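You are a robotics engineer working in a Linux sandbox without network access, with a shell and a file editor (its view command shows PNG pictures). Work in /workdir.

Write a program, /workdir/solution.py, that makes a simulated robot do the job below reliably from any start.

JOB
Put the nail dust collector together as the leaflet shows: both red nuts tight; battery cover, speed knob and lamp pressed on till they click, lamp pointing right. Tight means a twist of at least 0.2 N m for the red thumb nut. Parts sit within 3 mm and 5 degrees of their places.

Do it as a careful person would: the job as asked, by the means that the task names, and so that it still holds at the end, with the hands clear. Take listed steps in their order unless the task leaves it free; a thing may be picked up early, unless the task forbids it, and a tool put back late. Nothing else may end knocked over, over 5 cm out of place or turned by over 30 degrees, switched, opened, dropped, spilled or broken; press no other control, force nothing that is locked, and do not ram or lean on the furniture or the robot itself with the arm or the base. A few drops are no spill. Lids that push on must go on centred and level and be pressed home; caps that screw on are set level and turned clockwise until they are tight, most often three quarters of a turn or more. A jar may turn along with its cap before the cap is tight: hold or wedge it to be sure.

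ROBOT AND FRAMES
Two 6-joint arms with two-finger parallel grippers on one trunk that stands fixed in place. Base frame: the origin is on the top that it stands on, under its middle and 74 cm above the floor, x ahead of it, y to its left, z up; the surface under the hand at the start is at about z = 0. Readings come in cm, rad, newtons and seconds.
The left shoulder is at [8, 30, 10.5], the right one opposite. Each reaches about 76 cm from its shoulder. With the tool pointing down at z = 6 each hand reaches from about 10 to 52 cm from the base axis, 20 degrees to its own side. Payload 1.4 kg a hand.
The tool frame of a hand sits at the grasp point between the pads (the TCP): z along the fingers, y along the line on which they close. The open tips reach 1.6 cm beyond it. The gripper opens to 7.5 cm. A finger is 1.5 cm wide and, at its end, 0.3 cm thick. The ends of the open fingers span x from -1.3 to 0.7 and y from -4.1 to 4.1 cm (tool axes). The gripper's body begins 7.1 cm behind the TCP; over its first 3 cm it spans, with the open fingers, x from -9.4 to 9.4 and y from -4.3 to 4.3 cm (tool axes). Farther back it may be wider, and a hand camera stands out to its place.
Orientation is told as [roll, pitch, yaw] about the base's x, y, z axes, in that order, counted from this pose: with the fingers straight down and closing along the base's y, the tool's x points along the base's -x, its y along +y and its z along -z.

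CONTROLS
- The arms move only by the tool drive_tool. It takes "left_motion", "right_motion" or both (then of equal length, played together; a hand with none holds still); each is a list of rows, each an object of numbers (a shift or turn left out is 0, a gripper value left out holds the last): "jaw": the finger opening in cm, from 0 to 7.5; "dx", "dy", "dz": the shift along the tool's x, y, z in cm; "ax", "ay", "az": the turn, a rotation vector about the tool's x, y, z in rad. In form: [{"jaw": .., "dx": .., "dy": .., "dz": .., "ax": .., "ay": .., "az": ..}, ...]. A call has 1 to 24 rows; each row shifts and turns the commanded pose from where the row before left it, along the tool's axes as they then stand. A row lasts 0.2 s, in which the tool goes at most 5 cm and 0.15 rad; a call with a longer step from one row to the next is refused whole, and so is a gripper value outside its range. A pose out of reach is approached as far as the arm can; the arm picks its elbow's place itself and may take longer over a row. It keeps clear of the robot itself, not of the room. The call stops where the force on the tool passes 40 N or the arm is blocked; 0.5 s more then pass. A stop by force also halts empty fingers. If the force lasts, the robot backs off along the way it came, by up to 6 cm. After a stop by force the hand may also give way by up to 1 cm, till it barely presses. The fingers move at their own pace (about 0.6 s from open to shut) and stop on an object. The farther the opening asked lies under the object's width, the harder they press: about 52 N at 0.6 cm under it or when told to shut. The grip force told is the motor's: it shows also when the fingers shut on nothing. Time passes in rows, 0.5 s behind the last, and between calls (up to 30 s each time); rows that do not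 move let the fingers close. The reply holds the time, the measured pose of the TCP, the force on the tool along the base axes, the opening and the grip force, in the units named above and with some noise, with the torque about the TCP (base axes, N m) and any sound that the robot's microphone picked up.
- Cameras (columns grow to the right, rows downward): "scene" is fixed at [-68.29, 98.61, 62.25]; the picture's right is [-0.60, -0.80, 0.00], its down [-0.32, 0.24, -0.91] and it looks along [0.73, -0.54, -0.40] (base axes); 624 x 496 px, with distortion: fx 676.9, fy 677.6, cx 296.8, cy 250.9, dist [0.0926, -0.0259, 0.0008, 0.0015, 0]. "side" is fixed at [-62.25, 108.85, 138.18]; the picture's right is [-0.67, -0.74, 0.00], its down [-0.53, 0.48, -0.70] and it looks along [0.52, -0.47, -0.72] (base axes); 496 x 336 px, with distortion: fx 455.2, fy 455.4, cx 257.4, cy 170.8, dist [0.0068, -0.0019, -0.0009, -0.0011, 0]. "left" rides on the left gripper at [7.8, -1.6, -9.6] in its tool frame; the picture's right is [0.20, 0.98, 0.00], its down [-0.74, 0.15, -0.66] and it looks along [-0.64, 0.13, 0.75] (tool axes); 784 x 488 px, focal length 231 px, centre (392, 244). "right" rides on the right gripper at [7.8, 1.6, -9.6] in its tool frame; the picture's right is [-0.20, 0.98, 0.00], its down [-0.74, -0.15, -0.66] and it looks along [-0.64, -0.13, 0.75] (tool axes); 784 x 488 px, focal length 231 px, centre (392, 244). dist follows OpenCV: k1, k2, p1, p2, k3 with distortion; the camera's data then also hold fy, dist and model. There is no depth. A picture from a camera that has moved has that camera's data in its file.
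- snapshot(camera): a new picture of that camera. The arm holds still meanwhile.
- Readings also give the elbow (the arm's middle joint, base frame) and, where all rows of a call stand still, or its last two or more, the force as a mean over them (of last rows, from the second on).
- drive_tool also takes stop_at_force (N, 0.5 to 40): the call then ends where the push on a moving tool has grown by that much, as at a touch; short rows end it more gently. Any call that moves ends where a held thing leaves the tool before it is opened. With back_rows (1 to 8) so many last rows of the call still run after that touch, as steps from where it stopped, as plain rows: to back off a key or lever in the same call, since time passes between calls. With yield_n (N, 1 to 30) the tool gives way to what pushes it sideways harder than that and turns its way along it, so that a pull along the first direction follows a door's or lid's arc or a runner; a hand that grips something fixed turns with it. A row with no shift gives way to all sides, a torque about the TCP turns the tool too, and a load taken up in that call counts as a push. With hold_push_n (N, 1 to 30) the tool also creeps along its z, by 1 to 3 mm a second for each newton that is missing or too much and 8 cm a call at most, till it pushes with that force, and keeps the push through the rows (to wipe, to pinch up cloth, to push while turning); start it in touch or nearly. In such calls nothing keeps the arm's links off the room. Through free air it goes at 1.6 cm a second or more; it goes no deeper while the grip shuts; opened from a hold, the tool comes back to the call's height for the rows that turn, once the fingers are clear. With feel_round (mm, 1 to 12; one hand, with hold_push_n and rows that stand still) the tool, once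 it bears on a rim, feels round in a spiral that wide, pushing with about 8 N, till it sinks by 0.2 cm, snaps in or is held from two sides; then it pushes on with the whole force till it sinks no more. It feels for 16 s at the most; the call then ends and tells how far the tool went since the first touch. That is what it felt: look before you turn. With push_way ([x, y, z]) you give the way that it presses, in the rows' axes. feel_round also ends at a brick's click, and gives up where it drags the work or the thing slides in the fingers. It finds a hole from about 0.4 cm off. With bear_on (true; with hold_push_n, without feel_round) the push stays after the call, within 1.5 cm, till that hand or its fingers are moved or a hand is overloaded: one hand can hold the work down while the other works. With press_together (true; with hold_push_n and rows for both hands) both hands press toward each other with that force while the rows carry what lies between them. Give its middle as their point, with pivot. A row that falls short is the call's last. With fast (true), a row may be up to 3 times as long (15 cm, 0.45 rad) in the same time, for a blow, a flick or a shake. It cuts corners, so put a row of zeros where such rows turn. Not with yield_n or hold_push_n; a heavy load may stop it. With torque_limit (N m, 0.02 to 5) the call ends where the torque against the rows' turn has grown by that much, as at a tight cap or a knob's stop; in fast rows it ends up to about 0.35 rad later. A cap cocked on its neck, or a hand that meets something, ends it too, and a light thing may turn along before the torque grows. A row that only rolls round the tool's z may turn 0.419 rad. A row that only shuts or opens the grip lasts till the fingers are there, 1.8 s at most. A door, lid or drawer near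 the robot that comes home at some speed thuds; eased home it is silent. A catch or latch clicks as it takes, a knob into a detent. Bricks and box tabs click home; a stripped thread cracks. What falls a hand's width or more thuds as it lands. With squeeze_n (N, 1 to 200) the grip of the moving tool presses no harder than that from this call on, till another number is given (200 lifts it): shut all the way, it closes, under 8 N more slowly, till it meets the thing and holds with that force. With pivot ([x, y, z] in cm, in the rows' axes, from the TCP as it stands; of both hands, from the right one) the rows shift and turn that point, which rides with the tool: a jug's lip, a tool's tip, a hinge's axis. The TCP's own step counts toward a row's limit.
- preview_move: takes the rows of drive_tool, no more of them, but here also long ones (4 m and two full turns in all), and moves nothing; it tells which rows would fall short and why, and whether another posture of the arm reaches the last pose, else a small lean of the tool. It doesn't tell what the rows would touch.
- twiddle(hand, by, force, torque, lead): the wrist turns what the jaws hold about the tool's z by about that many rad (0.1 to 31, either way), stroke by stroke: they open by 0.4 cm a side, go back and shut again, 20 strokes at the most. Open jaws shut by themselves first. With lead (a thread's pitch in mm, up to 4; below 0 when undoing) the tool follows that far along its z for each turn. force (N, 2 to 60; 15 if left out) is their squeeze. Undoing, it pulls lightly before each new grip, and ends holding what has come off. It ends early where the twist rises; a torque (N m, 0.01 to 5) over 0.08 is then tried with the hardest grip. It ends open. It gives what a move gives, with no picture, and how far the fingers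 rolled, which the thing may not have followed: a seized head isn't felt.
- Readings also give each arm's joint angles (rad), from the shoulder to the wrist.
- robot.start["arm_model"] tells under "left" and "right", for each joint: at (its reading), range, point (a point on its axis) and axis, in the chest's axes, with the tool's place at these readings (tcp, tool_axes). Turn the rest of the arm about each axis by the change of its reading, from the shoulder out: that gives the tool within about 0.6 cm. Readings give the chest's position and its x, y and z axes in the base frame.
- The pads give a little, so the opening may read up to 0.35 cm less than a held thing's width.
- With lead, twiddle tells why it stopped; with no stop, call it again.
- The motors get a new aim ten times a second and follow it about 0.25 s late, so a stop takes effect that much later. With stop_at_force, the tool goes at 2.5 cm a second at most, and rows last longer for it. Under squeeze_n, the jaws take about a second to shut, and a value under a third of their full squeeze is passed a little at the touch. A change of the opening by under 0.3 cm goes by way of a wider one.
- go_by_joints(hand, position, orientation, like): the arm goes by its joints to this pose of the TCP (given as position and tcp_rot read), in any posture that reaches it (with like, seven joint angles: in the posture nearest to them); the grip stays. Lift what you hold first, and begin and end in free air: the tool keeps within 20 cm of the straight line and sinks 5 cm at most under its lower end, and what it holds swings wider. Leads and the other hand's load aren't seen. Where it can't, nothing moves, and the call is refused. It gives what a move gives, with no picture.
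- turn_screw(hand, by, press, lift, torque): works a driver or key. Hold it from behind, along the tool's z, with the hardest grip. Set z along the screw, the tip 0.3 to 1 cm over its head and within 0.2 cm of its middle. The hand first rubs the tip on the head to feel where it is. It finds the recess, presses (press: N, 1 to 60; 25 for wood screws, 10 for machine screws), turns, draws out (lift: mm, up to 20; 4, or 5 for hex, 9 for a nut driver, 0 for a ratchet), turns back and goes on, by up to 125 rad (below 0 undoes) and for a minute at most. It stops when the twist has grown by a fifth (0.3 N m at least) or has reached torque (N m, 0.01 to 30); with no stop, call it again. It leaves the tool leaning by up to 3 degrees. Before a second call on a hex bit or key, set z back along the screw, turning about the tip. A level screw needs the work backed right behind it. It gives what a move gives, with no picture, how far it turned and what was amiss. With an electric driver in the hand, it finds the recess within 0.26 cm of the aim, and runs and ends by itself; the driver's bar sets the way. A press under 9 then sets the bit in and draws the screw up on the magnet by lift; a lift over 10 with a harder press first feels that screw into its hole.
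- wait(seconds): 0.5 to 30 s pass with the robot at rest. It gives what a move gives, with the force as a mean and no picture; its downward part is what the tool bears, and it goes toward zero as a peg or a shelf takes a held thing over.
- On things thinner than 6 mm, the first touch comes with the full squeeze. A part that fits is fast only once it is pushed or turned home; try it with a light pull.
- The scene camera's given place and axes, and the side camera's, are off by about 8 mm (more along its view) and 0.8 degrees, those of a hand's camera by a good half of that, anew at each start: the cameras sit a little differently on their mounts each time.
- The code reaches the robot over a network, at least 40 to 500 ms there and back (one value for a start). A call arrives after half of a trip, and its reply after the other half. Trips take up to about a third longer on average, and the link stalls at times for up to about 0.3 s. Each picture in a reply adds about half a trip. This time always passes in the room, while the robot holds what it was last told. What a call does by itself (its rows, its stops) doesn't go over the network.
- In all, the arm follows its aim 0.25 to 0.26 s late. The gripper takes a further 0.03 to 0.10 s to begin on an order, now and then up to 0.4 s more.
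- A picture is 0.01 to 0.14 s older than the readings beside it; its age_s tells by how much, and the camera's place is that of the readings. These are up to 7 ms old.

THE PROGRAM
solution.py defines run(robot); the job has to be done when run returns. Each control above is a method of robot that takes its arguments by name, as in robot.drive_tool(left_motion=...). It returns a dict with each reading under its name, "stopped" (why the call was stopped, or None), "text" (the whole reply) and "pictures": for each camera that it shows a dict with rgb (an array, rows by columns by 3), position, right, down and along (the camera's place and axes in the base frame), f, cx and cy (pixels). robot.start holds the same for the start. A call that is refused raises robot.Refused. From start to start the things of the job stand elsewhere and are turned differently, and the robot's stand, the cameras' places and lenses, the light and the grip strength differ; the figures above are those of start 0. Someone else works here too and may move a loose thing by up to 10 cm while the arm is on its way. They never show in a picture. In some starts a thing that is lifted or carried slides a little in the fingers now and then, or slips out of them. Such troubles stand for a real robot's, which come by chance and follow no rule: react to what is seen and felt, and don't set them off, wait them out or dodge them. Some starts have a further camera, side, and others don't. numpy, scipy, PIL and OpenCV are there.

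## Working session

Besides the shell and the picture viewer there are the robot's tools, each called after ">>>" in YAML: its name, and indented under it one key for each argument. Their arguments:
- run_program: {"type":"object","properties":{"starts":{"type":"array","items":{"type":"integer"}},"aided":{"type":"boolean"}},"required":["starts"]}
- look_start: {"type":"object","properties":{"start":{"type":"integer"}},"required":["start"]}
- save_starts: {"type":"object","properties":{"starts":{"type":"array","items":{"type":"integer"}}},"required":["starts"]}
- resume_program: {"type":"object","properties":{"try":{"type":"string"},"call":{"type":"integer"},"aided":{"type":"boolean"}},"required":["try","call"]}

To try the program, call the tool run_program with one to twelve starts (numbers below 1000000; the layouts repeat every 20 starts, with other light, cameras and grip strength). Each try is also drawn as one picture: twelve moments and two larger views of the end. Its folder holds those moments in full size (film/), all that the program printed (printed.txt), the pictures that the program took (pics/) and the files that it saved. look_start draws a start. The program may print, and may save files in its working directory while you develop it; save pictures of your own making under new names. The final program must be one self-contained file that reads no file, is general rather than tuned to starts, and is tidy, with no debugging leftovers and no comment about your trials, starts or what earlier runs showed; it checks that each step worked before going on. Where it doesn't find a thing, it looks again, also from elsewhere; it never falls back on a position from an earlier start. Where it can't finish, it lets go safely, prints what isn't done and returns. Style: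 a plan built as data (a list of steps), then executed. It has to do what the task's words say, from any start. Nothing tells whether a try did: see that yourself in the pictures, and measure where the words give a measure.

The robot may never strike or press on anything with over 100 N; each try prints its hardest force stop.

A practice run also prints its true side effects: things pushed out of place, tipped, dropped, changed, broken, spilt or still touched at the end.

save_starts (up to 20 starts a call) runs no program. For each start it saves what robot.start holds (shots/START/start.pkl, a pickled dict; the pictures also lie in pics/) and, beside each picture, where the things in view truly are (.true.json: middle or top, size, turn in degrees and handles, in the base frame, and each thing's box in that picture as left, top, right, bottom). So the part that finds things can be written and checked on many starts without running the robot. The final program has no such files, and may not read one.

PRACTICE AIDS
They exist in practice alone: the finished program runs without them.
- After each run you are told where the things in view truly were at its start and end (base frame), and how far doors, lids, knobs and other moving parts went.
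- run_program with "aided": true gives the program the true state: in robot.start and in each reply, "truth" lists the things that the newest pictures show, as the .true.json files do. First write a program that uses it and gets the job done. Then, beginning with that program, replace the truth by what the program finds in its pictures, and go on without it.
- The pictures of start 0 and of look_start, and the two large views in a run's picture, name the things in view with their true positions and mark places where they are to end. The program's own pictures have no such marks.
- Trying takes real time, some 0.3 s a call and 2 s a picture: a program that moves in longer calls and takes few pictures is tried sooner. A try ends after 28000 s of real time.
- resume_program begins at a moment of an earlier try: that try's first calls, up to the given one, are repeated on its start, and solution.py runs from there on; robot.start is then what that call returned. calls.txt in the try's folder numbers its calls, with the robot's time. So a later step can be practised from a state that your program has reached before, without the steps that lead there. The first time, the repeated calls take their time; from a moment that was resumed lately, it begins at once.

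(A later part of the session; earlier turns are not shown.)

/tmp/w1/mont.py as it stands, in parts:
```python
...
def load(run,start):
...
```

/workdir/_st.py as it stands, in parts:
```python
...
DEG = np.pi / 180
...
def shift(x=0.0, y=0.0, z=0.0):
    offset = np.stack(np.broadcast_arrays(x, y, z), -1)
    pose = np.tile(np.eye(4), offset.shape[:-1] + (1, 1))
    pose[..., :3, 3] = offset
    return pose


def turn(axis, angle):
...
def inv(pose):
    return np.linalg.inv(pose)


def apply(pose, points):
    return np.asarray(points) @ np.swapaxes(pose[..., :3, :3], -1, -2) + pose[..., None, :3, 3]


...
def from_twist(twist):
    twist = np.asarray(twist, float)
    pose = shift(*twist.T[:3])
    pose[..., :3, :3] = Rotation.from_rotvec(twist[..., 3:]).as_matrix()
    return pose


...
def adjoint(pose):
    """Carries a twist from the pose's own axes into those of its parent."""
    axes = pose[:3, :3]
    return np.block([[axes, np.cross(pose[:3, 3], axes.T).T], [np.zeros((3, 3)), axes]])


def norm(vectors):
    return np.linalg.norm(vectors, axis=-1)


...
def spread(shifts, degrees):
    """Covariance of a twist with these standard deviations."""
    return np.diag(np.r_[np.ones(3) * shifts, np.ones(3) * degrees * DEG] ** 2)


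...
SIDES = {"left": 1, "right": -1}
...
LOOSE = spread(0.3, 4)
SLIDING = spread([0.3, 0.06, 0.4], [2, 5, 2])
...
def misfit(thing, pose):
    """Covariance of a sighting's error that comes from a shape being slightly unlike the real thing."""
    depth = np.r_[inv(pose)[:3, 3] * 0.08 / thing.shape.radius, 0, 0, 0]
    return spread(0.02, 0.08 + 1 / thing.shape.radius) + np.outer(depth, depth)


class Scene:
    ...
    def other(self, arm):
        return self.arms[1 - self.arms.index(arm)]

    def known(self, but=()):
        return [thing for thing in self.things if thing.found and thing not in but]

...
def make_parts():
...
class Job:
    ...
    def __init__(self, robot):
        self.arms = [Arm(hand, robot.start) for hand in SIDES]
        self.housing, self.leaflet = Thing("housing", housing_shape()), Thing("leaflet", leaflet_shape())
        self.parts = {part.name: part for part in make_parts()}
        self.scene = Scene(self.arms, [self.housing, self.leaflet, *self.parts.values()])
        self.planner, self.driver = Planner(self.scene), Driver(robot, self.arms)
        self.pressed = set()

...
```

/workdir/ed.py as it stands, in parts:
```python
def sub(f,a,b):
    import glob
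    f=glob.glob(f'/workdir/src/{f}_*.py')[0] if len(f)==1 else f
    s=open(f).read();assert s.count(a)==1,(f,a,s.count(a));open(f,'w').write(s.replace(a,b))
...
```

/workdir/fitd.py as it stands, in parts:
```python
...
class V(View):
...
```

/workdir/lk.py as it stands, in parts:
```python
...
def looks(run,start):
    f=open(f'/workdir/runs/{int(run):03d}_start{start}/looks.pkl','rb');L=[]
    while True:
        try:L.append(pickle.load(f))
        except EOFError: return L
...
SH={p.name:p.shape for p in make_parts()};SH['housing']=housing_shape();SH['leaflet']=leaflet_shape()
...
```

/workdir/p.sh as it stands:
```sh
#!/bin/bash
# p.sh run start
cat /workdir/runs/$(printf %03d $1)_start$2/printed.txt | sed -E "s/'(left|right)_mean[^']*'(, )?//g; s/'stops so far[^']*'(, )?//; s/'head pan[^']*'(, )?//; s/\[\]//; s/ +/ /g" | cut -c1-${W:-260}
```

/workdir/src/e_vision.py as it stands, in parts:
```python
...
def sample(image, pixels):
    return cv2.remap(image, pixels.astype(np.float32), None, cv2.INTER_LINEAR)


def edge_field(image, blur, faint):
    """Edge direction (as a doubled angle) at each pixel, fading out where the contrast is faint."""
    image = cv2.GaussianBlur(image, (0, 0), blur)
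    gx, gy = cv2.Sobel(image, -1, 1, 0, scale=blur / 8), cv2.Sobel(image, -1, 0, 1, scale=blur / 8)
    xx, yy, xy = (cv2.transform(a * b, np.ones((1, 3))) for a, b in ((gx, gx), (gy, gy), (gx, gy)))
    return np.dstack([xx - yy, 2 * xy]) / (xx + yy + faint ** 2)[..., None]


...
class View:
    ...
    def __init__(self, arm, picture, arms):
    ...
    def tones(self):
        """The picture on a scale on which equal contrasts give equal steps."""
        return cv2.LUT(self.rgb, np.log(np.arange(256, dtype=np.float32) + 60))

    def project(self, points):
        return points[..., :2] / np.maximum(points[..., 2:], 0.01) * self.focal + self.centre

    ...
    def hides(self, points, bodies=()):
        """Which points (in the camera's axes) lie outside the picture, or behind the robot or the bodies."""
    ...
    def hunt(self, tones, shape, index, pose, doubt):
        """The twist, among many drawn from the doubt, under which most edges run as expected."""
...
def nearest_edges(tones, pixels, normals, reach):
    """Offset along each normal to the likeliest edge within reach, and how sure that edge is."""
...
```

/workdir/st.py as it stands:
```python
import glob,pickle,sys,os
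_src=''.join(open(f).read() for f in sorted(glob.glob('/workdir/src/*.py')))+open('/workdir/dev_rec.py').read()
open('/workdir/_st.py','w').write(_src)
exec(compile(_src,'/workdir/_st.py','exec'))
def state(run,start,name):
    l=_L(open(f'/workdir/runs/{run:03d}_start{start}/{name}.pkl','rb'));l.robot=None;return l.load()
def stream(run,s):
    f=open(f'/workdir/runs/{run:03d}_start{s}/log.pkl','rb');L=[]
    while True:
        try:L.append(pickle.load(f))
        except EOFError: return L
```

```bash
cd /workdir && cat > t39.py <<'E'
exec(open('st.py').read())
import re,collections
PT={p.name:p for p in make_parts()};out=collections.defaultdict(list)
for run in map(int,sys.argv[1:]):
  for d in sorted(glob.glob(f'runs/{run:03d}_start*')):
    s=d.split('start')[1];f=open(d+'/looks.pkl','rb');L={}
    while True:
        try: l=pickle.load(f);l.pop('jpg');L[l['n']]=l
        except EOFError: break
    done=set();last=None
    for l in open(d+'/printed.txt'):
        m=re.match(r' look #(\d+)',l)
        if m: last=int(m[1])
        m=re.match(r'\s*> (.*) ins \[(.*?)\].*(True|False)',l)
        if m and m[1] not in done:
            b=np.array(m[2].split(),float);p=PT[m[1]]
            if b[2]<(p.travel-.45 if p.name!='fan' else .2):
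                done.add(m[1]);k=L[last];H=k['poses']['housing'];cam=(inv(H)@k['camera'])[:2,3]-p.seat[:2,3];u=cam/norm(cam)
                out[m[1]].append([b[0],b[1],b[3],b[:2]@u,(u[0]*b[1]-u[1]*b[0])*SIDES[k['hand']]])
for k,v in out.items(): v=np.array(v);print(f'{k:14s}',len(v),'x y yaw toCam side: median',np.median(v,0),'sd',v.std(0))
E
python t39.py 28 30; grep -n "REST_PINS\|^SHAFT\|LAMP_PIN =\|^WELL\|^STUDS" src/c_shapes.py | head -5; grep -n "def rest_shape" -A12 src/c_shapes.py; cat src/f_scene.py
```

```text
fan            22 x y yaw toCam side: median [-0.01  0.01  0.01 -0.03  0.01] sd [ 0.05  0.04  0.11  0.04  0.04]
first nut      23 x y yaw toCam side: median [ 0.02  0.01  0.01 -0.06 -0.01] sd [ 0.07  0.05  0.20  0.06  0.04]
second nut     23 x y yaw toCam side: median [ 0.00  0.01  0.04 -0.03  0.01] sd [ 0.07  0.05  0.18  0.06  0.07]
filter         20 x y yaw toCam side: median [ 0.00 -0.01 -0.07 -0.02  0.01] sd [ 0.09  0.05  0.19  0.08  0.05]
grille         18 x y yaw toCam side: median [ 0.01  0.04  0.04 -0.03 -0.04] sd [ 0.11  0.06  0.16  0.11  0.06]
battery        21 x y yaw toCam side: median [ 0.01  0.00 -0.06 -0.04 -0.00] sd [ 0.05  0.05  0.17  0.04  0.05]
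battery cover  20 x y yaw toCam side: median [ 0.00  0.01  0.04 -0.00 -0.01] sd [ 0.05  0.04  0.12  0.04  0.05]
speed knob     19 x y yaw toCam side: median [ 0.00  0.00  0.00 -0.04  0.00] sd [ 0.06  0.07  0.16  0.07  0.06]
wrist rest     16 x y yaw toCam side: median [-0.01  0.01 -0.01 -0.02 -0.01] sd [ 0.09  0.06  0.20  0.08  0.06]
lamp           17 x y yaw toCam side: median [ 0.00 -0.01  0.05 -0.06  0.00] sd [ 0.06  0.05  0.12  0.04  0.04]
brush          20 x y yaw toCam side: median [ 0.04  0.00  0.01 -0.09  0.01] sd [ 0.09  0.10  0.13  0.08  0.04]
122:WELL = (0, -2.475)
123:STUDS = ((-5.94, -2.475), (5.94, -2.475))
125:SHAFT = (13.65, -5.44)
126:REST_PINS = ((-6.93, 7.12), (6.93, 7.12))
127:LAMP_PIN = (-13.65, 5.55)
195:def rest_shape():
196-    shape = Shape(0.4).body(box(10.9, 2.25, 0, 1.1, 1.15), foot=0.7, head=0)
197-    shape.body(cushion(11.05, 2.38, 1.04, 3.39, 1.04, 0.99), foot=0)
198-    return shape.paint("mauve", (-9, -3, 3, 9), (-0.8, 0.8), 2.45)
199-
200-
201-def brush_shape():
202-    shape = Shape().body(lathe((1.18, 0), (1.18, 3.36)))
203-    shape.body(lathe((1.18, 3.36), (1.53, 4.6), (1.77, 5.3), (1.8, 5.8), (1.62, 6.2), (1.1, 6.59), (0.2, 6.77)), foot=0)
204-    return shape.paint("purple", (-0.7, 0.7), (-0.7, 0.7), 5.6)
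205-
206-
207-def lamp_shape():
# ---------------------------------------------------------------- what is known of the scene

NUDGE = spread(0.08, 0.2)
FLAT = spread([0.5, 0.5, 0.01], [0.02, 0.02, 3])
LOOSE = spread(0.3, 4)
SLIDING = spread([0.3, 0.06, 0.4], [2, 5, 2])
RECOGNISED = 0.5
ROUND = 15 * DEG


class Thing:
    """A rigid thing; its pose is kept relative to what carries it (the table, an arm or the housing)."""

    def __init__(self, name, shape, period=2 * np.pi):
        self.name, self.shape, self.period = name, shape, period
        self.carrier, self.local, self.found = None, None, False

    @property
    def pose(self):
        return self.local if self.carrier is None else self.carrier.pose @ self.local

    @property
    def looseness(self):
        """Covariance of the twist by which it may move unawares on what carries it."""
        if isinstance(self.carrier, Arm):
            return adjoint(inv(self.local)) @ SLIDING @ adjoint(inv(self.local)).T
        return FLAT if self.carrier is None else LOOSE

    def discernible(self, doubt):
        """This covariance without the turn about its own axis if the thing is round."""
        scale = np.r_[np.ones(5), 1 if self.period > ROUND else 0.05]
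        return doubt * np.outer(scale, scale)


def misfit(thing, pose):
    """Covariance of a sighting's error that comes from a shape being slightly unlike the real thing."""
    depth = np.r_[inv(pose)[:3, 3] * 0.08 / thing.shape.radius, 0, 0, 0]
    return spread(0.02, 0.08 + 1 / thing.shape.radius) + np.outer(depth, depth)


class Scene:
    """Joint estimate (a Kalman filter) of the arms' errors and the poses of all things."""

    def __init__(self, arms, things):
        self.arms, self.things = arms, things
        doubts = [np.diag(ERROR_DEVIATIONS ** 2)] * len(arms) + [np.eye(6)] * len(things)
        ends = np.cumsum([len(doubt) for doubt in doubts])
        self.slots = {owner: slice(end - len(doubt), end) for owner, doubt, end in zip(arms + things, doubts, ends)}
        self.doubt = block_diag(*doubts)
        for arm in arms:
            self.anchor(arm)

    def anchor(self, arm):
        """Uses that the readings place the fingers within millimetres in the middle of the arm's range."""
        read = arm.foot @ shift(33.7, 0, 1.5) @ DOWN
        joints, info = solve(arm.foot, read), inv(spread(0.35, 90))
        change, self.doubt, _ = self.weigh(self.tool_slopes(arm, joints, 0), 0, info,
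                                           info @ to_twist(inv(arm.model(joints, 0)) @ read))
        self.correct(change)

    def other(self, arm):
        return self.arms[1 - self.arms.index(arm)]

    def known(self, but=()):
        return [thing for thing in self.things if thing.found and thing not in but]

    def carried(self, carrier):
        return [thing for thing in self.known() if thing.carrier is carrier]

    def put(self, thing, pose, doubt, carrier=None):
        """Starts the estimate of a thing afresh at this pose in the base frame."""
        thing.carrier, thing.local = carrier, pose if carrier is None else inv(carrier.pose) @ pose
        thing.found, slot = True, self.slots[thing]
        self.doubt[slot] = self.doubt[:, slot] = 0
        self.unsettle(thing, doubt)

    def unsettle(self, thing, doubt):
        self.doubt[self.slots[thing], self.slots[thing]] += thing.discernible(doubt)

    def tool_slopes(self, arm, joints, play):
        """How the tool's twist in this posture depends on the estimate."""
        slopes = np.zeros((6, len(self.doubt)))
        varied = arm.model(joints, play, arm.errors + 1e-6 * np.eye(len(arm.errors)))
        slopes[:, self.slots[arm]] = to_twist(inv(arm.model(joints, play)) @ varied).T / 1e-6
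        return slopes

    def expect(self, view, thing):
        """A thing's pose before the camera, and how its twist depends on the estimate and on the view's nudge."""
        slopes = np.zeros((6, len(self.doubt)))
        slopes[:, self.slots[thing]] = np.eye(6)
        if thing.carrier is view.arm:
            return inv(view.arm.mount) @ thing.local, slopes, np.zeros((6, 6))
        if isinstance(thing.carrier, Thing):
            slopes[:, self.slots[thing.carrier]] = adjoint(inv(thing.local))
        from_tool = inv(view.tool) @ thing.pose
        by_nudge = -adjoint(inv(from_tool))
        return inv(view.arm.mount) @ from_tool, slopes + by_nudge @ self.tool_slopes(view.arm, view.joints, view.play), by_nudge

    def correct(self, change):
        for arm in self.arms:
            arm.errors = arm.errors + change[self.slots[arm]]
        for thing in self.known():
            thing.local = thing.local @ from_twist(change[self.slots[thing]])

    def weigh(self, slopes, noise, info, pull):
        """Kalman step: the change of the estimate, its new doubt, and the weighted surprise."""
        shared = self.doubt @ slopes.T
        damping = inv(np.eye(len(info)) + info @ (slopes @ shared + noise))
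        doubt = self.doubt - shared @ damping @ info @ shared.T
        return shared @ damping @ pull, (doubt + doubt.T) / 2, damping @ pull

    def calibrate(self, views):
        """Tunes the arms' errors till the rays to features that two pictures share meet."""
        pairs = list(shared_features(views))
        noise, total = block_diag(*[NUDGE] * len(views)), np.zeros(len(self.doubt))
        for tolerance in np.geomspace(0.08, 0.003, 12):
            cameras = [view.camera for view in views]
            to_base = [adjoint(view.tool) for view in views]
            info, pull = np.zeros_like(noise), np.zeros(len(noise))
            for i, j, first, second in pairs:
                a, b = first @ cameras[i][:3, :3].T, second @ cameras[j][:3, :3].T
                start, end = cameras[i][:3, 3], cameras[j][:3, 3]
                normal = np.cross(a, b)
                by_a, by_b = np.cross(a, np.cross(b, end - start)), np.cross(b, np.cross(end - start, a))
                scale = np.sqrt(norm(by_a) ** 2 + norm(by_b) ** 2 + 1)
                miss = normal @ (end - start) / scale
                rows = np.c_[np.c_[-normal, by_a - np.cross(start, normal)] @ to_base[i],
                             np.c_[normal, by_b + np.cross(end, normal)] @ to_base[j]] / scale[:, None]
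                weights = min(1, 30 / len(a)) / tolerance ** 2 / (1 + (miss / tolerance) ** 2) ** 2
                index = np.r_[6 * i:6 * i + 6, 6 * j:6 * j + 6]
                info[np.ix_(index, index)] += rows.T @ (rows * weights[:, None])
                pull[index] -= rows.T @ (weights * miss)
            slopes = np.vstack([self.tool_slopes(view.arm, view.joints, view.play) for view in views])
            pull += info @ (slopes @ total + np.concatenate([view.nudge for view in views]))
            change, doubt, surprise = self.weigh(slopes, noise, info, pull)
            self.correct(change - total)
            total = change
            for view, nudge in zip(views, (noise @ surprise).reshape(-1, 6)):
                view.nudge = nudge
        self.doubt = doubt

    def predict(self, view, thing):
        """A thing's pose before the camera and the covariance of its twist."""
        pose, slopes, by_nudge = self.expect(view, thing)
        return pose, slopes @ self.doubt @ slopes.T + by_nudge @ NUDGE @ by_nudge.T

    def sight(self, view, thing, more_doubt=0):
        pose, doubt = self.predict(view, thing)
        bodies = [(other.shape, other.pose) for other in self.known([thing])]
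        return view.sight(thing.shape, pose, doubt + more_doubt, lambda points: view.hides(points, bodies))

    def surprises(self, view, thing, sighting):
        pose, doubt = self.predict(view, thing)
        damping = inv(np.eye(6) + sighting.info @ (doubt + misfit(thing, pose)))
        return sighting.twist @ damping @ sighting.info @ sighting.twist > 25

    def recognise(self, view, thing):
        """Sights a thing where it should be or else close by, in which case it is taken to have moved."""
        steady = self.sight(view, thing)
        enough = 0.85 if thing.carrier is view.arm else 0.7
        if steady is None or steady.match > enough and not self.surprises(view, thing, steady):
            return steady
        jump = thing.discernible(thing.looseness)
        moved = self.sight(view, thing, jump)
        margin = -0.05 if self.surprises(view, thing, steady) else 0.1
        if moved and moved.match > max(steady.match + margin, RECOGNISED):
            self.unsettle(thing, jump * self.surprises(view, thing, moved))
            return moved
        return steady

    def rate(self, thing, views):
        """How well a thing's edges and colour fit in the pictures that show it best."""
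        bodies = [(other.shape, other.pose) for other in self.known([thing])]

        def showing(view):
            points = apply(inv(view.camera) @ thing.pose, thing.shape.points[::len(thing.shape.points) // 25])
            return np.mean(~view.hides(points, bodies)) ** 2 / norm(points).mean()

        sightings = [self.sight(view, thing) for view in sorted(views, key=showing)[-4:]]
        return np.mean([s.match * s.tint for s in sightings if s] or 0)

    def observe(self, view, things):
        """Updates the estimate from a picture; returns those of the things that should show but do not."""
        view.nudge = np.zeros(6)
        sightings = {thing: self.recognise(view, thing) for thing in things}
        self.last = sightings
        seen = {thing: s for thing, s in sightings.items() if s and s.match > RECOGNISED}
        if seen:
            poses, slopes, by_nudge = zip(*(self.expect(view, thing) for thing in seen))
            slopes, by_nudge = np.vstack(slopes), np.vstack(by_nudge)
            noise = by_nudge @ NUDGE @ by_nudge.T + block_diag(*map(misfit, seen, poses))
            change, self.doubt, surprise = self.weigh(slopes, noise, block_diag(*[s.info for s in seen.values()]),
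                                                      np.concatenate([s.pull for s in seen.values()]))
            self.correct(change)
            view.nudge = NUDGE @ by_nudge.T @ surprise
        return [thing for thing, s in sightings.items() if s and thing not in seen and s.length > 15 * thing.shape.radius]
```

```bash
cd /workdir && for a in "53 470 battery" "60 565 knob" "60 634 rest" "62 76 nut" "64 273 nut" "64 720 rest" "67 474 cover"; do set -- $a; echo "--- $a"; W=400 bash p.sh 30 $1 | awk -v n="#$2" -v k=$3 '$1==n{on=1} on&&/^ look/&&!l{m=split($0,a,"|");for(i=1;i<=m;i++) if(index(a[i],k)) print "L" substr(a[i],index(a[i],k));l=1} on&&/^ > .*(JUDGE|FOUND|PICK|RELAY)|^p.*:/{print substr($0,1,150); if(++c>=5||/PICK/) exit}'; done
```

```text
--- 53 470 battery
Lbattery 0.08/0.04/308
place battery: the battery is not where it should be
 > battery FOUND [ 0.64 0.64 0.31] [ 11.14 -69.29 0.00] T[ 65.55 -17.03] z-7.52 yaw117 tilt0
 > battery JUDGE [ 65.09 -16.68 -7.45 -0.02 -0.01 -63.10] -7.45 False T[ 65.55 -17.03] z-7.52 yaw117 tilt0
 > battery PICK right 0 0 3.6 T[ 65.55 -17.03] z-7.52 yaw117 tilt0
--- 60 565 knob
Lknob 0.49/0.24/133[ 0.05 0.05 -0.02 0.05 -0.01 0.19]
press on speed knob: the speed knob is not where it should be
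 > speed knob JUDGE [-0.03 0.05 -0.01 -0.03 0.00 -0.00] -0.01 True T[ 0.20 -0.04] z0.01 yaw-120 tilt0
 > wrist rest PICK right 28 0 4.74 T[-37.58 -39.93] z-8.54 yaw111 tilt0
--- 60 634 rest
Lrest 0.80/0.95/665[-0.70 -0.37 1.13 2.06 -0.72 -0.02]
 > wrist rest JUDGE [ 0.70 0.36 1.13 -2.06 0.72 -0.02] 1.34 False T[-0.06 0.11] z-0.04 yaw0 tilt0
place wrist rest: the wrist rest is not where it should be
 > wrist rest FOUND [ 0.27 0.37 0.36 0.64 0.70] [ 22.14 27.64 8.50] T[-0.06 0.11] z-0.04 yaw0 tilt0
 > wrist rest JUDGE [-0.07 0.11 -0.05 0.54 0.05 0.31] -0.02 True T[-0.06 0.11] z-0.04 yaw0 tilt0
 > lamp PICK right 21 0 2.22 T[-28.71 -3.89] z-8.59 yaw-123 tilt0
--- 62 76 nut
Lnut 0.01/0.01/196
place first nut: the first nut is not where it should be
 > first nut FOUND [ 0.75 0.74] [ 22.08 -62.79 0.00] T[ 17.61 -53.47] z-3.30 yaw-18 tilt0
 > first nut JUDGE [ 17.74 -53.00 -3.24 -0.03 0.02 0.98] -3.26 False T[ 17.61 -53.47] z-3.30 yaw-18 tilt0
 > first nut PICK right 0 0 2.52 T[ 17.61 -53.47] z-3.30 yaw-18 tilt0
--- 64 273 nut
Lnut 0.03/0.01/201
place second nut: the second nut is not where it should be
 > second nut FOUND [ 0.76 0.76] [ 7.06 -7.91 0.00] T[-34.70 -27.49] z-3.30 yaw-56 tilt0
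 > second nut JUDGE [-34.62 -27.26 -3.24 -0.06 0.02 -3.65] -3.27 False T[-34.70 -27.49] z-3.30 yaw-56 tilt0
 > second nut PICK left 0 0 2.52 T[-34.70 -27.49] z-3.30 yaw-56 tilt0
--- 64 720 rest
Lrest 0.85/0.90/680[-0.17 -0.09 0.24 0.31 1.58 0.18]
 > wrist rest JUDGE [-0.17 -0.08 0.24 0.31 1.58 0.17] 0.55 False T[ 0.00 0.10] z-0.04 yaw0 tilt0
place wrist rest: the wrist rest is not where it should be
 > wrist rest FOUND [ 0.07 0.15 0.10 0.49 0.67] [ 33.41 30.41 8.52] T[ 0.00 0.10] z-0.04 yaw0 tilt0
 > wrist rest JUDGE [ 0.06 0.69 0.12 11.06 1.97 -1.18] 0.89 False T[ 0.00 0.10] z-0.04 yaw0 tilt0
 > wrist rest PICK left 7 0 4.74 T[ 0.00 0.10] z-0.04 yaw0 tilt0
--- 67 474 cover
Lcover 0.01/0.04/385
press on battery cover: the battery cover is not where it should be
 > battery cover FOUND [ 0.87 0.87 0.87] [ 38.66 -19.41 0.00] T[ 58.11 10.75] z-8.54 yaw-16 tilt0
 > battery cover JUDGE [ 57.77 10.79 -8.49 -0.04 -0.00 -15.77] -8.48 False T[ 58.11 10.75] z-8.54 yaw-16 tilt0
 > battery cover PICK right 0 0 4.42 T[ 58.11 10.75] z-8.54 yaw-16 tilt0
```

```bash
cd /workdir && cat t26.py; grep -n "def sight" -A62 src/e_vision.py; python lk.py 30 60 635,-635 1.6 150 30 650 440
```

```text
from fitd import *
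D=pickle.load(open('seated.pkl','rb'))
P={p.name:p for p in make_parts()}
name=sys.argv[1];part=P[name];U=np.array([1,1,1,DEG,DEG,DEG])
items=[]
for l in D:
    if name not in l['seated'] or name in l['held']: continue
    v=V(l);v.table_tone=4.6;H=l['poses']['housing']
    if norm((inv(l['camera'])@H@part.seat)[:3,3])>32: continue
    bod=[(SH[m],q) for m,q in l['poses'].items() if m!=name]
    hid=lambda p,v=v,bod=bod:v.hides(p,bod)
    T=inv(l['camera'])@H@part.seat
    s=v.sight(part.shape,T,spread(.08,.3),hid)
    if s and s.length>25*part.shape.radius: items.append((l['id'],v,T,hid))
items=items[::len(items)//45+1];print(len(items))
tight=spread([.1,.1,.07],[.3,.3,.6])
def post(s,T,d):
    dm=inv(np.eye(6)+s.info@(d+misfit(part,T)));return d@dm@s.pull,s.twist@dm@s.info@s.twist
def rec(v,T,hid,margin):
    st=v.sight(part.shape,T,tight,hid)
    if st is None: return np.zeros(6),0,0,0
    tw,chi=post(st,T,tight);mv=v.sight(part.shape,T,tight+LOOSE,hid)
    if not(st.match>.7 and chi<25) and mv and mv.match>max(st.match+(-.05 if chi>25 else margin),.5):
        tw,c=post(mv,T,tight)
        if c>25: tw,_=post(mv,T,tight+LOOSE)
    return tw,st.match,mv.match if mv else 0,chi
for R in [(5,4,3,2.5,2.5,2.5),(3.5,3,2.5,2.5)]:
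  A.REACHES=R
  for lab,E in [('seated',np.eye(4)),('raised',shift(.15,.15,part.travel)),('tilted',shift(z=part.travel/2)@turn(Y,part.travel/2/(6.9 if 'rest' in name else 10.6)))]:
    out=[]
    for i,v,T,hid in items:
        tw,a,b,chi=rec(v,T@inv(E),hid,.1)
        rise=apply(from_twist(tw)-np.eye(4),part.shape.outline)[:,2].max()
        out.append((norm(tw[:2]),rise,a,b,chi))
    o=np.array(out);ok=(o[:,0]<.45)&(o[:,1]<.5)&(o[:,2:4].max(1)>.5)
    print(R,lab,'accepted %.2f'%ok.mean(),'steady',np.percentile(o[:,2],[5,25,50,75,95]),'gain',np.percentile(o[:,3]-o[:,2],[5,25,50,75,95]),'chi>25 %.2f'%(o[:,4]>25).mean(),'rise',np.percentile(o[:,1],[5,50,95]))
106:    def sight(self, shape, pose, doubt, hides):
107-        """Fits the shape's edges near this pose, whose twist has the covariance `doubt`."""
108-        def showing(at):
109-            index = shape.facing(inv(at)[:3, 3])
110-            return index[~hides(apply(at, shape.points[index]))]
111-
112-        index = showing(pose)
113-        if len(index) < 12:
114-            return None
115-        tones = self.tones()
116-        twist = self.hunt(tones, shape, index, pose, doubt)
117-        index = showing(pose @ from_twist(twist))
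118-        if len(index) < 12:
119-            return None
120-        tones = cv2.GaussianBlur(tones, (0, 0), 0.7)
121-        for reach in (4, 3, 2.5, 2.5, 2.5):
122-            pixels, normals, lengths, slopes = self.trace(shape, index, pose @ from_twist(twist))
123-            offsets, strengths = nearest_edges(tones, pixels, normals, reach)
124-            weights = 0.4 * lengths * strengths / (1 + (3 * offsets / reach) ** 2) ** 2
125-            info = slopes.T @ (slopes * weights[:, None])
126-            pull = slopes.T @ (weights * offsets) + info @ twist
127-            twist = np.linalg.solve(info + inv(2 * doubt), pull)
128-        match = np.average(strengths * (abs(offsets) < 1), weights=lengths)
129-        return Sighting(twist, info, pull, match, self.tint(shape, pose @ from_twist(twist), hides), lengths.sum())
130-
131-    def tint(self, shape, pose, hides):
132-        """How well the colour at the shape's spots fits; 0.5 if none of them shows."""
133-        spots = apply(pose, shape.spots)
134-        showing = ~hides(spots)
135-        if not showing.any():
136-            return 0.5
137-        return likeness(shape.colour, sample(self.rgb, self.project(spots[None, showing])), self.table_tone).mean()
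138-
139-    def hunt(self, tones, shape, index, pose, doubt):
140-        """The twist, among many drawn from the doubt, under which most edges run as expected."""
141-        random = np.random.default_rng(0)
142-        index = random.permutation(index)[:160]
143-        pixels, normals, lengths, slopes = self.trace(shape, index, pose)
144-        blur = np.sqrt(np.average(((slopes @ doubt) * slopes).sum(1), weights=lengths))
145-        low = np.clip(pixels.min(0) - 6 * blur - 10, 0, self.size - 20).astype(int)
146-        high = np.clip(pixels.max(0) + 6 * blur + 10, low + 20, self.size).astype(int)
147-        tones = tones[low[1]:high[1], low[0]:high[0]]
148-        doubled = np.c_[normals[:, 0] ** 2 - normals[:, 1] ** 2, 2 * normals.prod(1)].astype(np.float32)
149-        root = np.linalg.cholesky(doubt)
150-        best, width = np.zeros((1, 6)), 1.6
151-        while blur * width > 0.9:
152-            draws = np.vstack([best, best[random.integers(len(best), size=700)] + width * random.normal(size=(700, 6))])
153-            points = apply((pose @ from_twist(draws @ root.T)).astype(np.float32), shape.points[index].astype(np.float32))
154-            found = sample(edge_field(tones, np.clip(blur * width / 4, 0.9, 3.5), 0.015), self.project(points) - low)
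155-            agreement = np.maximum(np.einsum("dpk,pk->dp", found, doubled), 0) ** 2
156-            score = agreement @ lengths / lengths.sum() - 0.002 * (draws ** 2).sum(1)
157-            best, width = draws[np.argsort(-score)[:15]], width / 2.2
158-        return root @ best[0]
159-
160-
161-def nearest_edges(tones, pixels, normals, reach):
162-    """Offset along each normal to the likeliest edge within reach, and how sure that edge is."""
163-    steps = np.arange(-reach - 1, reach + 1.01, 0.5)
164-    across = pixels[:, None] + steps[:, None] * normals[:, None]
165-    along = normals[:, None, ::-1] * [1, -1]
166-    lanes = [sample(tones, across + k * along) for k in (-1.3, 0, 1.3)]
167-    profile = sum(lanes) / 3
168-    lengthwise = norm(lanes[2] - lanes[0])[:, 1:-1] / 2.6
```

View /workdir/v/a.png

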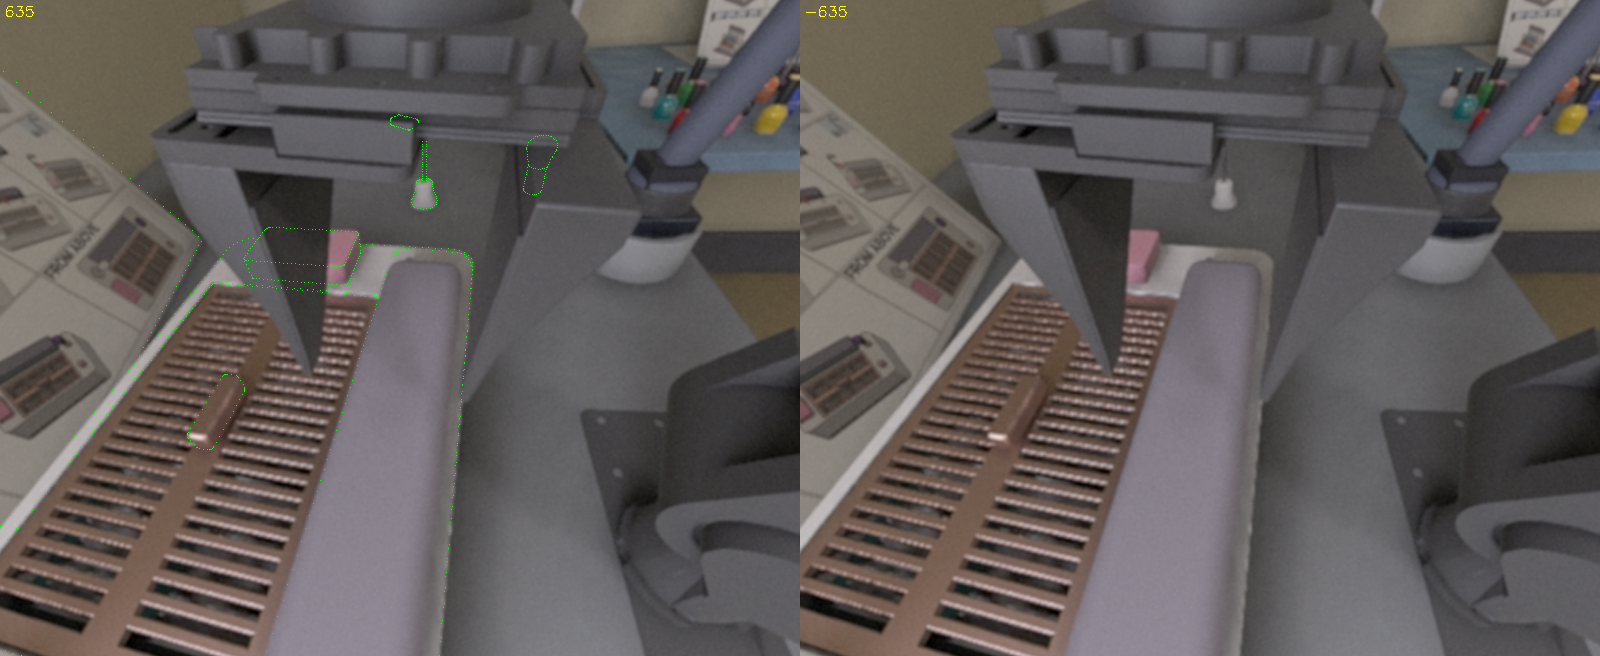

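```bash
cd /workdir && grep -n "def tones" -A8 src/e_vision.py; sed -n 168,180p src/e_vision.py; grep -n "def edge_field" -A12 src/e_vision.py; grep -n "^class V" -A14 fitd.py; cat > t40.py <<'E'
from lk import *
l={l['n']:l for l in looks(30,60)}[635];im=cv2.imdecode(l['jpg'],1)[::-1,::-1,::-1]
for y in (230,300,380): print([tuple(int(v) for v in im[y-2:y+3,x].mean(0)) for x in range(418,450,3)])
E
python t40.py
```

```text
70:    def tones(self):
71-        """The picture on a scale on which equal contrasts give equal steps."""
72-        return cv2.LUT(self.rgb, np.log(np.arange(256, dtype=np.float32) + 60))
73-
74-    def project(self, points):
75-        return points[..., :2] / np.maximum(points[..., 2:], 0.01) * self.focal + self.centre
76-
77-    def rays(self, pixels):
78-        return unit(np.c_[(pixels - self.centre) / self.focal, np.ones(len(pixels))])
    lengthwise = norm(lanes[2] - lanes[0])[:, 1:-1] / 2.6
    contrast = np.maximum(norm(profile[:, 2:] - profile[:, :-2]), 1e-6) / 0.035
    parallel = (contrast * 0.035 > 2 * lengthwise)[:, 1:-1]
    before, here, after = contrast[:, :-2], contrast[:, 1:-1], contrast[:, 2:]
    offsets = steps[2:-2] + np.clip(0.25 * (before - after) / np.minimum(before - 2 * here + after, -1e-6), -0.5, 0.5)
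    peaks = np.where((here > before) & (here >= after) & parallel, here, 0)
    best = np.arange(len(pixels)), (peaks / (peaks + 2) * np.exp(-(steps[2:-2] / reach) ** 2)).argmax(1)
    return offsets[best], peaks[best] ** 2 / (peaks[best] ** 2 + 1)


def calibrate_mount(views):
    """Finds how a camera sits on its hand from where the fingers show in its pictures."""
    arm = views[0].arm
28:def edge_field(image, blur, faint):
29-    """Edge direction (as a doubled angle) at each pixel, fading out where the contrast is faint."""
30-    image = cv2.GaussianBlur(image, (0, 0), blur)
31-    gx, gy = cv2.Sobel(image, -1, 1, 0, scale=blur / 8), cv2.Sobel(image, -1, 0, 1, scale=blur / 8)
32-    xx, yy, xy = (cv2.transform(a * b, np.ones((1, 3))) for a, b in ((gx, gx), (gy, gy), (gx, gy)))
33-    return np.dstack([xx - yy, 2 * xy]) / (xx + yy + faint ** 2)[..., None]
34-
35-
36-@dataclass
37-class Sighting:
38-    """What one picture says about the twist between a shape's expected and its true pose."""
39-    twist: np.ndarray
40-    info: np.ndarray
3:class V(View):
4-    def __init__(s,l):
5-        s.rgb=cv2.imdecode(l['jpg'],1)[:,:,::-1].copy();s.focal=l['f'];s.centre=np.array([391.5,243.5]);s.size=np.array([784,488]);s.balls=l['balls'] if isinstance(l['balls'],np.ndarray) else np.c_[l['balls'][0],l['balls'][1]] if isinstance(l['balls'][0],np.ndarray) else np.vstack([np.c_[a,b] for a,b in l['balls']]);s.l=l
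6-        s.arm=type('a',(),dict(mount=inv(l['tool'])@l['camera'],gap=l['gap']))();s.own_hand=hand_solids(l["gap"])
7-    tool=property(lambda s:s.l['tool'])
8-def fit(name,build,P,L,maxd,prior,iters=5,reach=(4,3,2.5,2.5,2.5),pri=.15):
9-    keys=list(P);x=np.array([P[k] for k in keys],float);x0=x.copy();items=[]
10-    for l in L:
11-        for n,pose in l['poses'].items():
12-            if n.split()[-1]!=name: continue
13-            T=inv(l['camera'])@pose
14-            if norm(T[:3,3])<maxd: items.append([V(l),T,np.zeros(6),[(SH[m],q) for m,q in l['poses'].items() if m!=n]])
15-    for it in range(iters):
16-        sh=build(**dict(zip(keys,x)));dP=[]
17-        for k in range(len(x)):
[(97, 90, 101), (96, 90, 99), (97, 90, 101), (92, 86, 95), (85, 79, 85), (77, 71, 75), (69, 64, 63), (77, 73, 71), (79, 76, 72), (49, 46, 47), (51, 47, 50)]
[(101, 94, 104), (94, 88, 97), (85, 78, 85), (76, 70, 72), (80, 75, 74), (84, 80, 79), (83, 80, 79), (34, 33, 30), (37, 36, 33), (40, 38, 36), (42, 41, 40)]
[(79, 72, 76), (77, 73, 74), (88, 84, 84), (98, 94, 94), (78, 74, 74), (45, 45, 44), (51, 48, 48), (53, 53, 52), (57, 56, 55), (62, 60, 60), (63, 61, 63)]
```

```bash
cd /workdir && cp -r src src_bak30 && cat ed.py && cat > e1.py <<'E'
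from ed import *
# vision: edges that the housing's silhouette explains count for less
sub('e','''    def sight(self, shape, pose, doubt, hides):
        """Fits the shape's edges near this pose, whose twist has the covariance `doubt`."""
''','''    def credit(self, backdrop):
        """How much an edge counts at each pixel: less where the silhouette of one of these (shape, pose) explains it."""
        credit = np.ones((*self.rgb.shape[:2], 1), np.float32)
        for shape, pose in backdrop:
            points = apply(inv(self.camera) @ pose, shape.points)
            if points[:, Z].max() > 1:
                hull = cv2.convexHull(np.int32(self.project(points[points[:, Z] > 1]).round()))
                cv2.polylines(credit, [hull], True, 0.35, 9)
        return credit

    def sight(self, shape, pose, doubt, hides, backdrop=()):
        """Fits the shape's edges near this pose, whose twist has the covariance `doubt`."""
''')
sub('e','''        tones = self.tones()
        twist = self.hunt(tones, shape, index, pose, doubt)
''','''        tones, credit = self.tones(), self.credit(backdrop)
        twist = self.hunt(tones, credit, shape, index, pose, doubt)
''')
sub('e','''            offsets, strengths = nearest_edges(tones, pixels, normals, reach)
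            weights = 0.4''','''            offsets, strengths = nearest_edges(tones, pixels, normals, reach)
            strengths *= sample(credit, pixels[None] + offsets[:, None] * normals).ravel()
            weights = 0.4''')
sub('e','def hunt(self, tones, shape,','def hunt(self, tones, credit, shape,')
sub('e','''        tones = tones[low[1]:high[1], low[0]:high[0]]
''','''        tones, credit = (image[low[1]:high[1], low[0]:high[0]] for image in (tones, np.sqrt(credit)))
''')
sub('e','''            found = sample(edge_field(tones, np.clip(blur * width / 4, 0.9, 3.5), 0.015), self.project(points) - low)
''','''            found = sample(credit * edge_field(tones, np.clip(blur * width / 4, 0.9, 3.5), 0.015), self.project(points) - low)
''')
sub('f','''        return view.sight(thing.shape, pose, doubt + more_doubt, lambda points: view.hides(points, bodies))
''','''        backdrop = [(other.shape, other.pose) for other in self.known([thing]) if other is self.backdrop]
        return view.sight(thing.shape, pose, doubt + more_doubt, lambda points: view.hides(points, bodies), backdrop)
''')
sub('f','''    def __init__(self, arms, things):
        self.arms, self.things = arms, things
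''','''    def __init__(self, arms, things, backdrop):
        self.arms, self.things, self.backdrop = arms, things, backdrop
''')
sub('k','[self.housing, self.leaflet, *self.parts.values()])','[self.housing, self.leaflet, *self.parts.values()], self.housing)')
E
python e1.py; grep -n "^def sample" -A6 src/e_vision.py
cat > t41.py <<'E'
from fitd import *
P={p.name:p for p in make_parts()}
if not os.path.exists('seated30.pkl'):
    D=[]
    for d in sorted(glob.glob('runs/030_start*')):
        s=d.split('start')[1]
        for l in looks(30,s):
            H=l['poses']['housing'];l['seated']=[n for n,p in P.items() if n in l['poses'] and n not in l['held'] and norm((inv(H@p.seat)@l['poses'][n])[:3,3])<1.5]
            l['id']=(s,l['n'])
            if 'grille' in l['seated'] and norm((inv(l['camera'])@H)[:3,3])<36: D.append(l)
    pickle.dump(D,open('seated30.pkl','wb'))
D=pickle.load(open('seated30.pkl','rb'))
name=sys.argv[1];part=P[name];items=[]
for l in D:
    if name not in l['seated']: continue
    v=V(l);v.table_tone=4.6;H=l['poses']['housing']
    if norm((inv(l['camera'])@H@part.seat)[:3,3])>float(sys.argv[2]): continue
    bod=[(SH[m],q) for m,q in l['poses'].items() if m!=name]
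    hid=lambda p,v=v,bod=bod:v.hides(p,bod)
    T=inv(l['camera'])@H@part.seat
    s=v.sight(part.shape,T,spread(.08,.3),hid)
    if s and s.length>25*part.shape.radius: items.append((l['id'],v,T,hid,[(SH['housing'],H)]))
items=items[::len(items)//45+1];print(len(items))
tight=spread(.15,[1,1,1.5])
def post(s,T,d):
    dm=inv(np.eye(6)+s.info@(d+misfit(part,T)));return d@dm@s.pull,s.twist@dm@s.info@s.twist
def rec(v,T,hid,bd):
    st=v.sight(part.shape,T,tight,hid,bd)
    if st is None: return np.zeros(6),0,0,0
    tw,chi=post(st,T,tight);mv=v.sight(part.shape,T,tight+LOOSE,hid,bd)
    if not(st.match>.7 and chi<25) and mv and mv.match>max(st.match+(-.05 if chi>25 else .1),.5):
        tw,c=post(mv,T,tight)
        if c>25: tw,_=post(mv,T,tight+LOOSE)
    return tw,st.match,mv.match if mv else 0,chi
for use in (0,1):
  for lab,E in [('seated',np.eye(4)),('raised',shift(.15,.15,part.travel)),('tilted',shift(z=part.travel/2)@turn(Y,part.travel/2/(6.9 if 'rest' in name else 10.6)))]:
    out=[]
    for i,v,T,hid,bd in items:
        tw,a,b,chi=rec(v,T@inv(E),hid,bd*use)
        rise=apply(from_twist(tw)-np.eye(4),part.shape.outline)[:,2].max()
        out.append((norm(tw[:2]),rise,a,b,chi))
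    o=np.array(out);ok=(o[:,0]<.45)&(o[:,1]<.5)&(o[:,2:4].max(1)>.5)
    print(use,lab,'accepted %.2f'%ok.mean(),'steady',np.percentile(o[:,2],[0,5,25,50,95]),'gain',np.percentile(o[:,3]-o[:,2],[50,75,95]),'xy',np.percentile(o[:,0],[50,95]),'rise',np.percentile(o[:,1],[5,50,95]))
E
python t41.py "wrist rest" 24
```

```text
def sub(f,a,b):
    import glob
    f=glob.glob(f'/workdir/src/{f}_*.py')[0] if len(f)==1 else f
    s=open(f).read();assert s.count(a)==1,(f,a,s.count(a));open(f,'w').write(s.replace(a,b))
def cut(f,a,b,new):
    import glob
    f=glob.glob(f'/workdir/src/{f}_*.py')[0] if len(f)==1 else f
    s=open(f).read();i=s.index(a);j=s.index(b,i+1) if b else len(s);open(f,'w').write(s[:i]+new+s[j:])
24:def sample(image, pixels):
25-    return cv2.remap(image, pixels.astype(np.float32), None, cv2.INTER_LINEAR)
26-
27-
28-def edge_field(image, blur, faint):
29-    """Edge direction (as a doubled angle) at each pixel, fading out where the contrast is faint."""
30-    image = cv2.GaussianBlur(image, (0, 0), blur)
33
0 seated accepted 0.97 steady [ 0.48  0.60  0.74  0.80  0.94] gain [-0.00  0.01  0.04] xy [ 0.08  0.29] rise [-0.45  0.03  0.28]
0 raised accepted 0.36 steady [ 0.55  0.58  0.68  0.76  0.93] gain [-0.00  0.02  0.11] xy [ 0.31  0.56] rise [-0.11  0.54  0.82]
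0 tilted accepted 0.39 steady [ 0.27  0.57  0.70  0.75  0.93] gain [-0.00  0.02  0.05] xy [ 0.16  0.40] rise [-0.03  0.65  0.87]
1 seated accepted 0.94 steady [ 0.46  0.51  0.71  0.76  0.91] gain [-0.00  0.00  0.03] xy [ 0.06  0.24] rise [-0.45  0.04  0.22]
1 raised accepted 0.45 steady [ 0.33  0.49  0.65  0.75  0.91] gain [-0.01  0.03  0.09] xy [ 0.30  0.43] rise [-0.12  0.45  0.66]
1 tilted accepted 0.36 steady [ 0.27  0.42  0.66  0.74  0.91] gain [-0.00  0.01  0.07] xy [ 0.15  0.39] rise [-0.05  0.66  0.86]
```

```bash
cd /workdir && cat > t42.py <<'E'
from fitd import *
name='wrist rest';part={p.name:p for p in make_parts()}[name];U=np.array([1,1,1,DEG,DEG,DEG])
def post(s,T,d):
    dm=inv(np.eye(6)+s.info@(d+misfit(part,T)));return d@dm@s.pull,s.twist@dm@s.info@s.twist
def rec(v,T,hid,bd,tight,jump):
    st=v.sight(part.shape,T,tight,hid,bd)
    tw,chi=post(st,T,tight);mv=v.sight(part.shape,T,tight+jump,hid,bd)
    if not(st.match>.85 and chi<25) and mv and mv.match>max(st.match+(-.05 if chi>25 else .1),.5):
        tw,c=post(mv,T,tight)
        if c>25: tw,_=post(mv,T,tight+jump)
    return tw,st.match,mv.match
for run,s in [(30,x) for x in (50,53,54,55,56,57,58,59,60,62,64,67)]+[(28,40)]:
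    ref=None;o={0:[],1:[]}
    for l in looks(run,s):
        if name not in l['held']: ref=None;continue
        H=l['poses']['housing'];T=inv(l['camera'])@l['poses'][name]
        if ref is None: ref=T;continue
        if norm((inv(H@part.seat)@l['poses'][name])[:3,3])>12 or len(o[0])>4: continue
        v=V(l);v.table_tone=4.6;bod=[(SH[m],q) for m,q in l['poses'].items() if m!=name];hid=lambda p:v.hides(p,bod)
        loc=inv(l['tool'])@l['poses'][name];jump=adjoint(inv(loc))@SLIDING@adjoint(inv(loc)).T
        for use in (0,1):
            tw,a,b=rec(v,ref,hid,[(SH['housing'],H)]*use,spread([.12,.05,.07],.8),jump);o[use].append(f'{a:.2f}/{b:.2f}:{norm(tw[:3]):.2f}'.replace('0.','.'))
    print(s,' '.join(o[0]),' | ',' '.join(o[1]))
E
python t42.py
```

```text
50 .61/.81:.68 .48/.83:.65 .60/.82:.58  |  .60/.81:.68 .47/.81:.65 .53/.70:.74
53 .75/.81:.04 .78/.79:.02 .76/.76:.05  |  .78/.79:.03 .77/.79:.02 .73/.72:.05
54 .88/.85:.04 .56/.52:.02 .69/.66:.03  |  .74/.73:.04 .36/.50:.02 .61/.54:.02
55 .64/.54:.12 .61/.59:.20 .61/.64:.13 .79/.53:.24 .63/.79:.40  |  .64/.55:.16 .57/.56:.20 .55/.56:.12 .79/.57:.23 .50/.75:.44
56 .84/.83:.09 .78/.72:.06 .77/.76:.06 .75/.75:.07 .75/.76:.06  |  .86/.80:.07 .78/.75:.06 .52/.52:.03 .74/.72:.07 .51/.51:.04
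57 .69/.68:.01 .68/.78:.01 .71/.77:.00 .75/.66:.01  |  .72/.74:.02 .72/.70:.01 .64/.64:.00 .63/.66:.00
58 .79/.68:.02 .73/.58:.02 .83/.80:.02  |  .77/.55:.03 .46/.43:.02 .83/.84:.02
59 .83/.60:.01 .85/.82:.02 .84/.61:.06 .57/.61:.09 .59/.59:.07  |  .81/.81:.01 .84/.83:.02 .83/.82:.06 .53/.76:.29 .54/.76:.27
60 .45/.52:.96 .75/.65:.21 .83/.82:.20  |  .40/.66:.86 .38/.57:.99 .59/.50:.20
62 .92/.92:.04 .86/.76:.05 .81/.82:.02  |  .86/.87:.04 .84/.84:.04 .80/.81:.02
64 .83/.59:.07 .84/.63:.13 .81/.67:.05 .86/.89:.01 .87/.91:.03  |  .76/.61:.06 .89/.60:.08 .81/.80:.05 .86/.88:.01 .85/.86:.03
67 .94/.95:.03 .78/.77:.02 .84/.87:.03  |  .92/.92:.02 .67/.72:.04 .79/.79:.02
40 .79/.80:.18 .72/.72:.12 .66/.70:.15 .82/.83:.03 .74/.76:.06  |  .77/.81:.18 .55/.57:.14 .68/.71:.18 .78/.80:.03 .69/.74:.05
```

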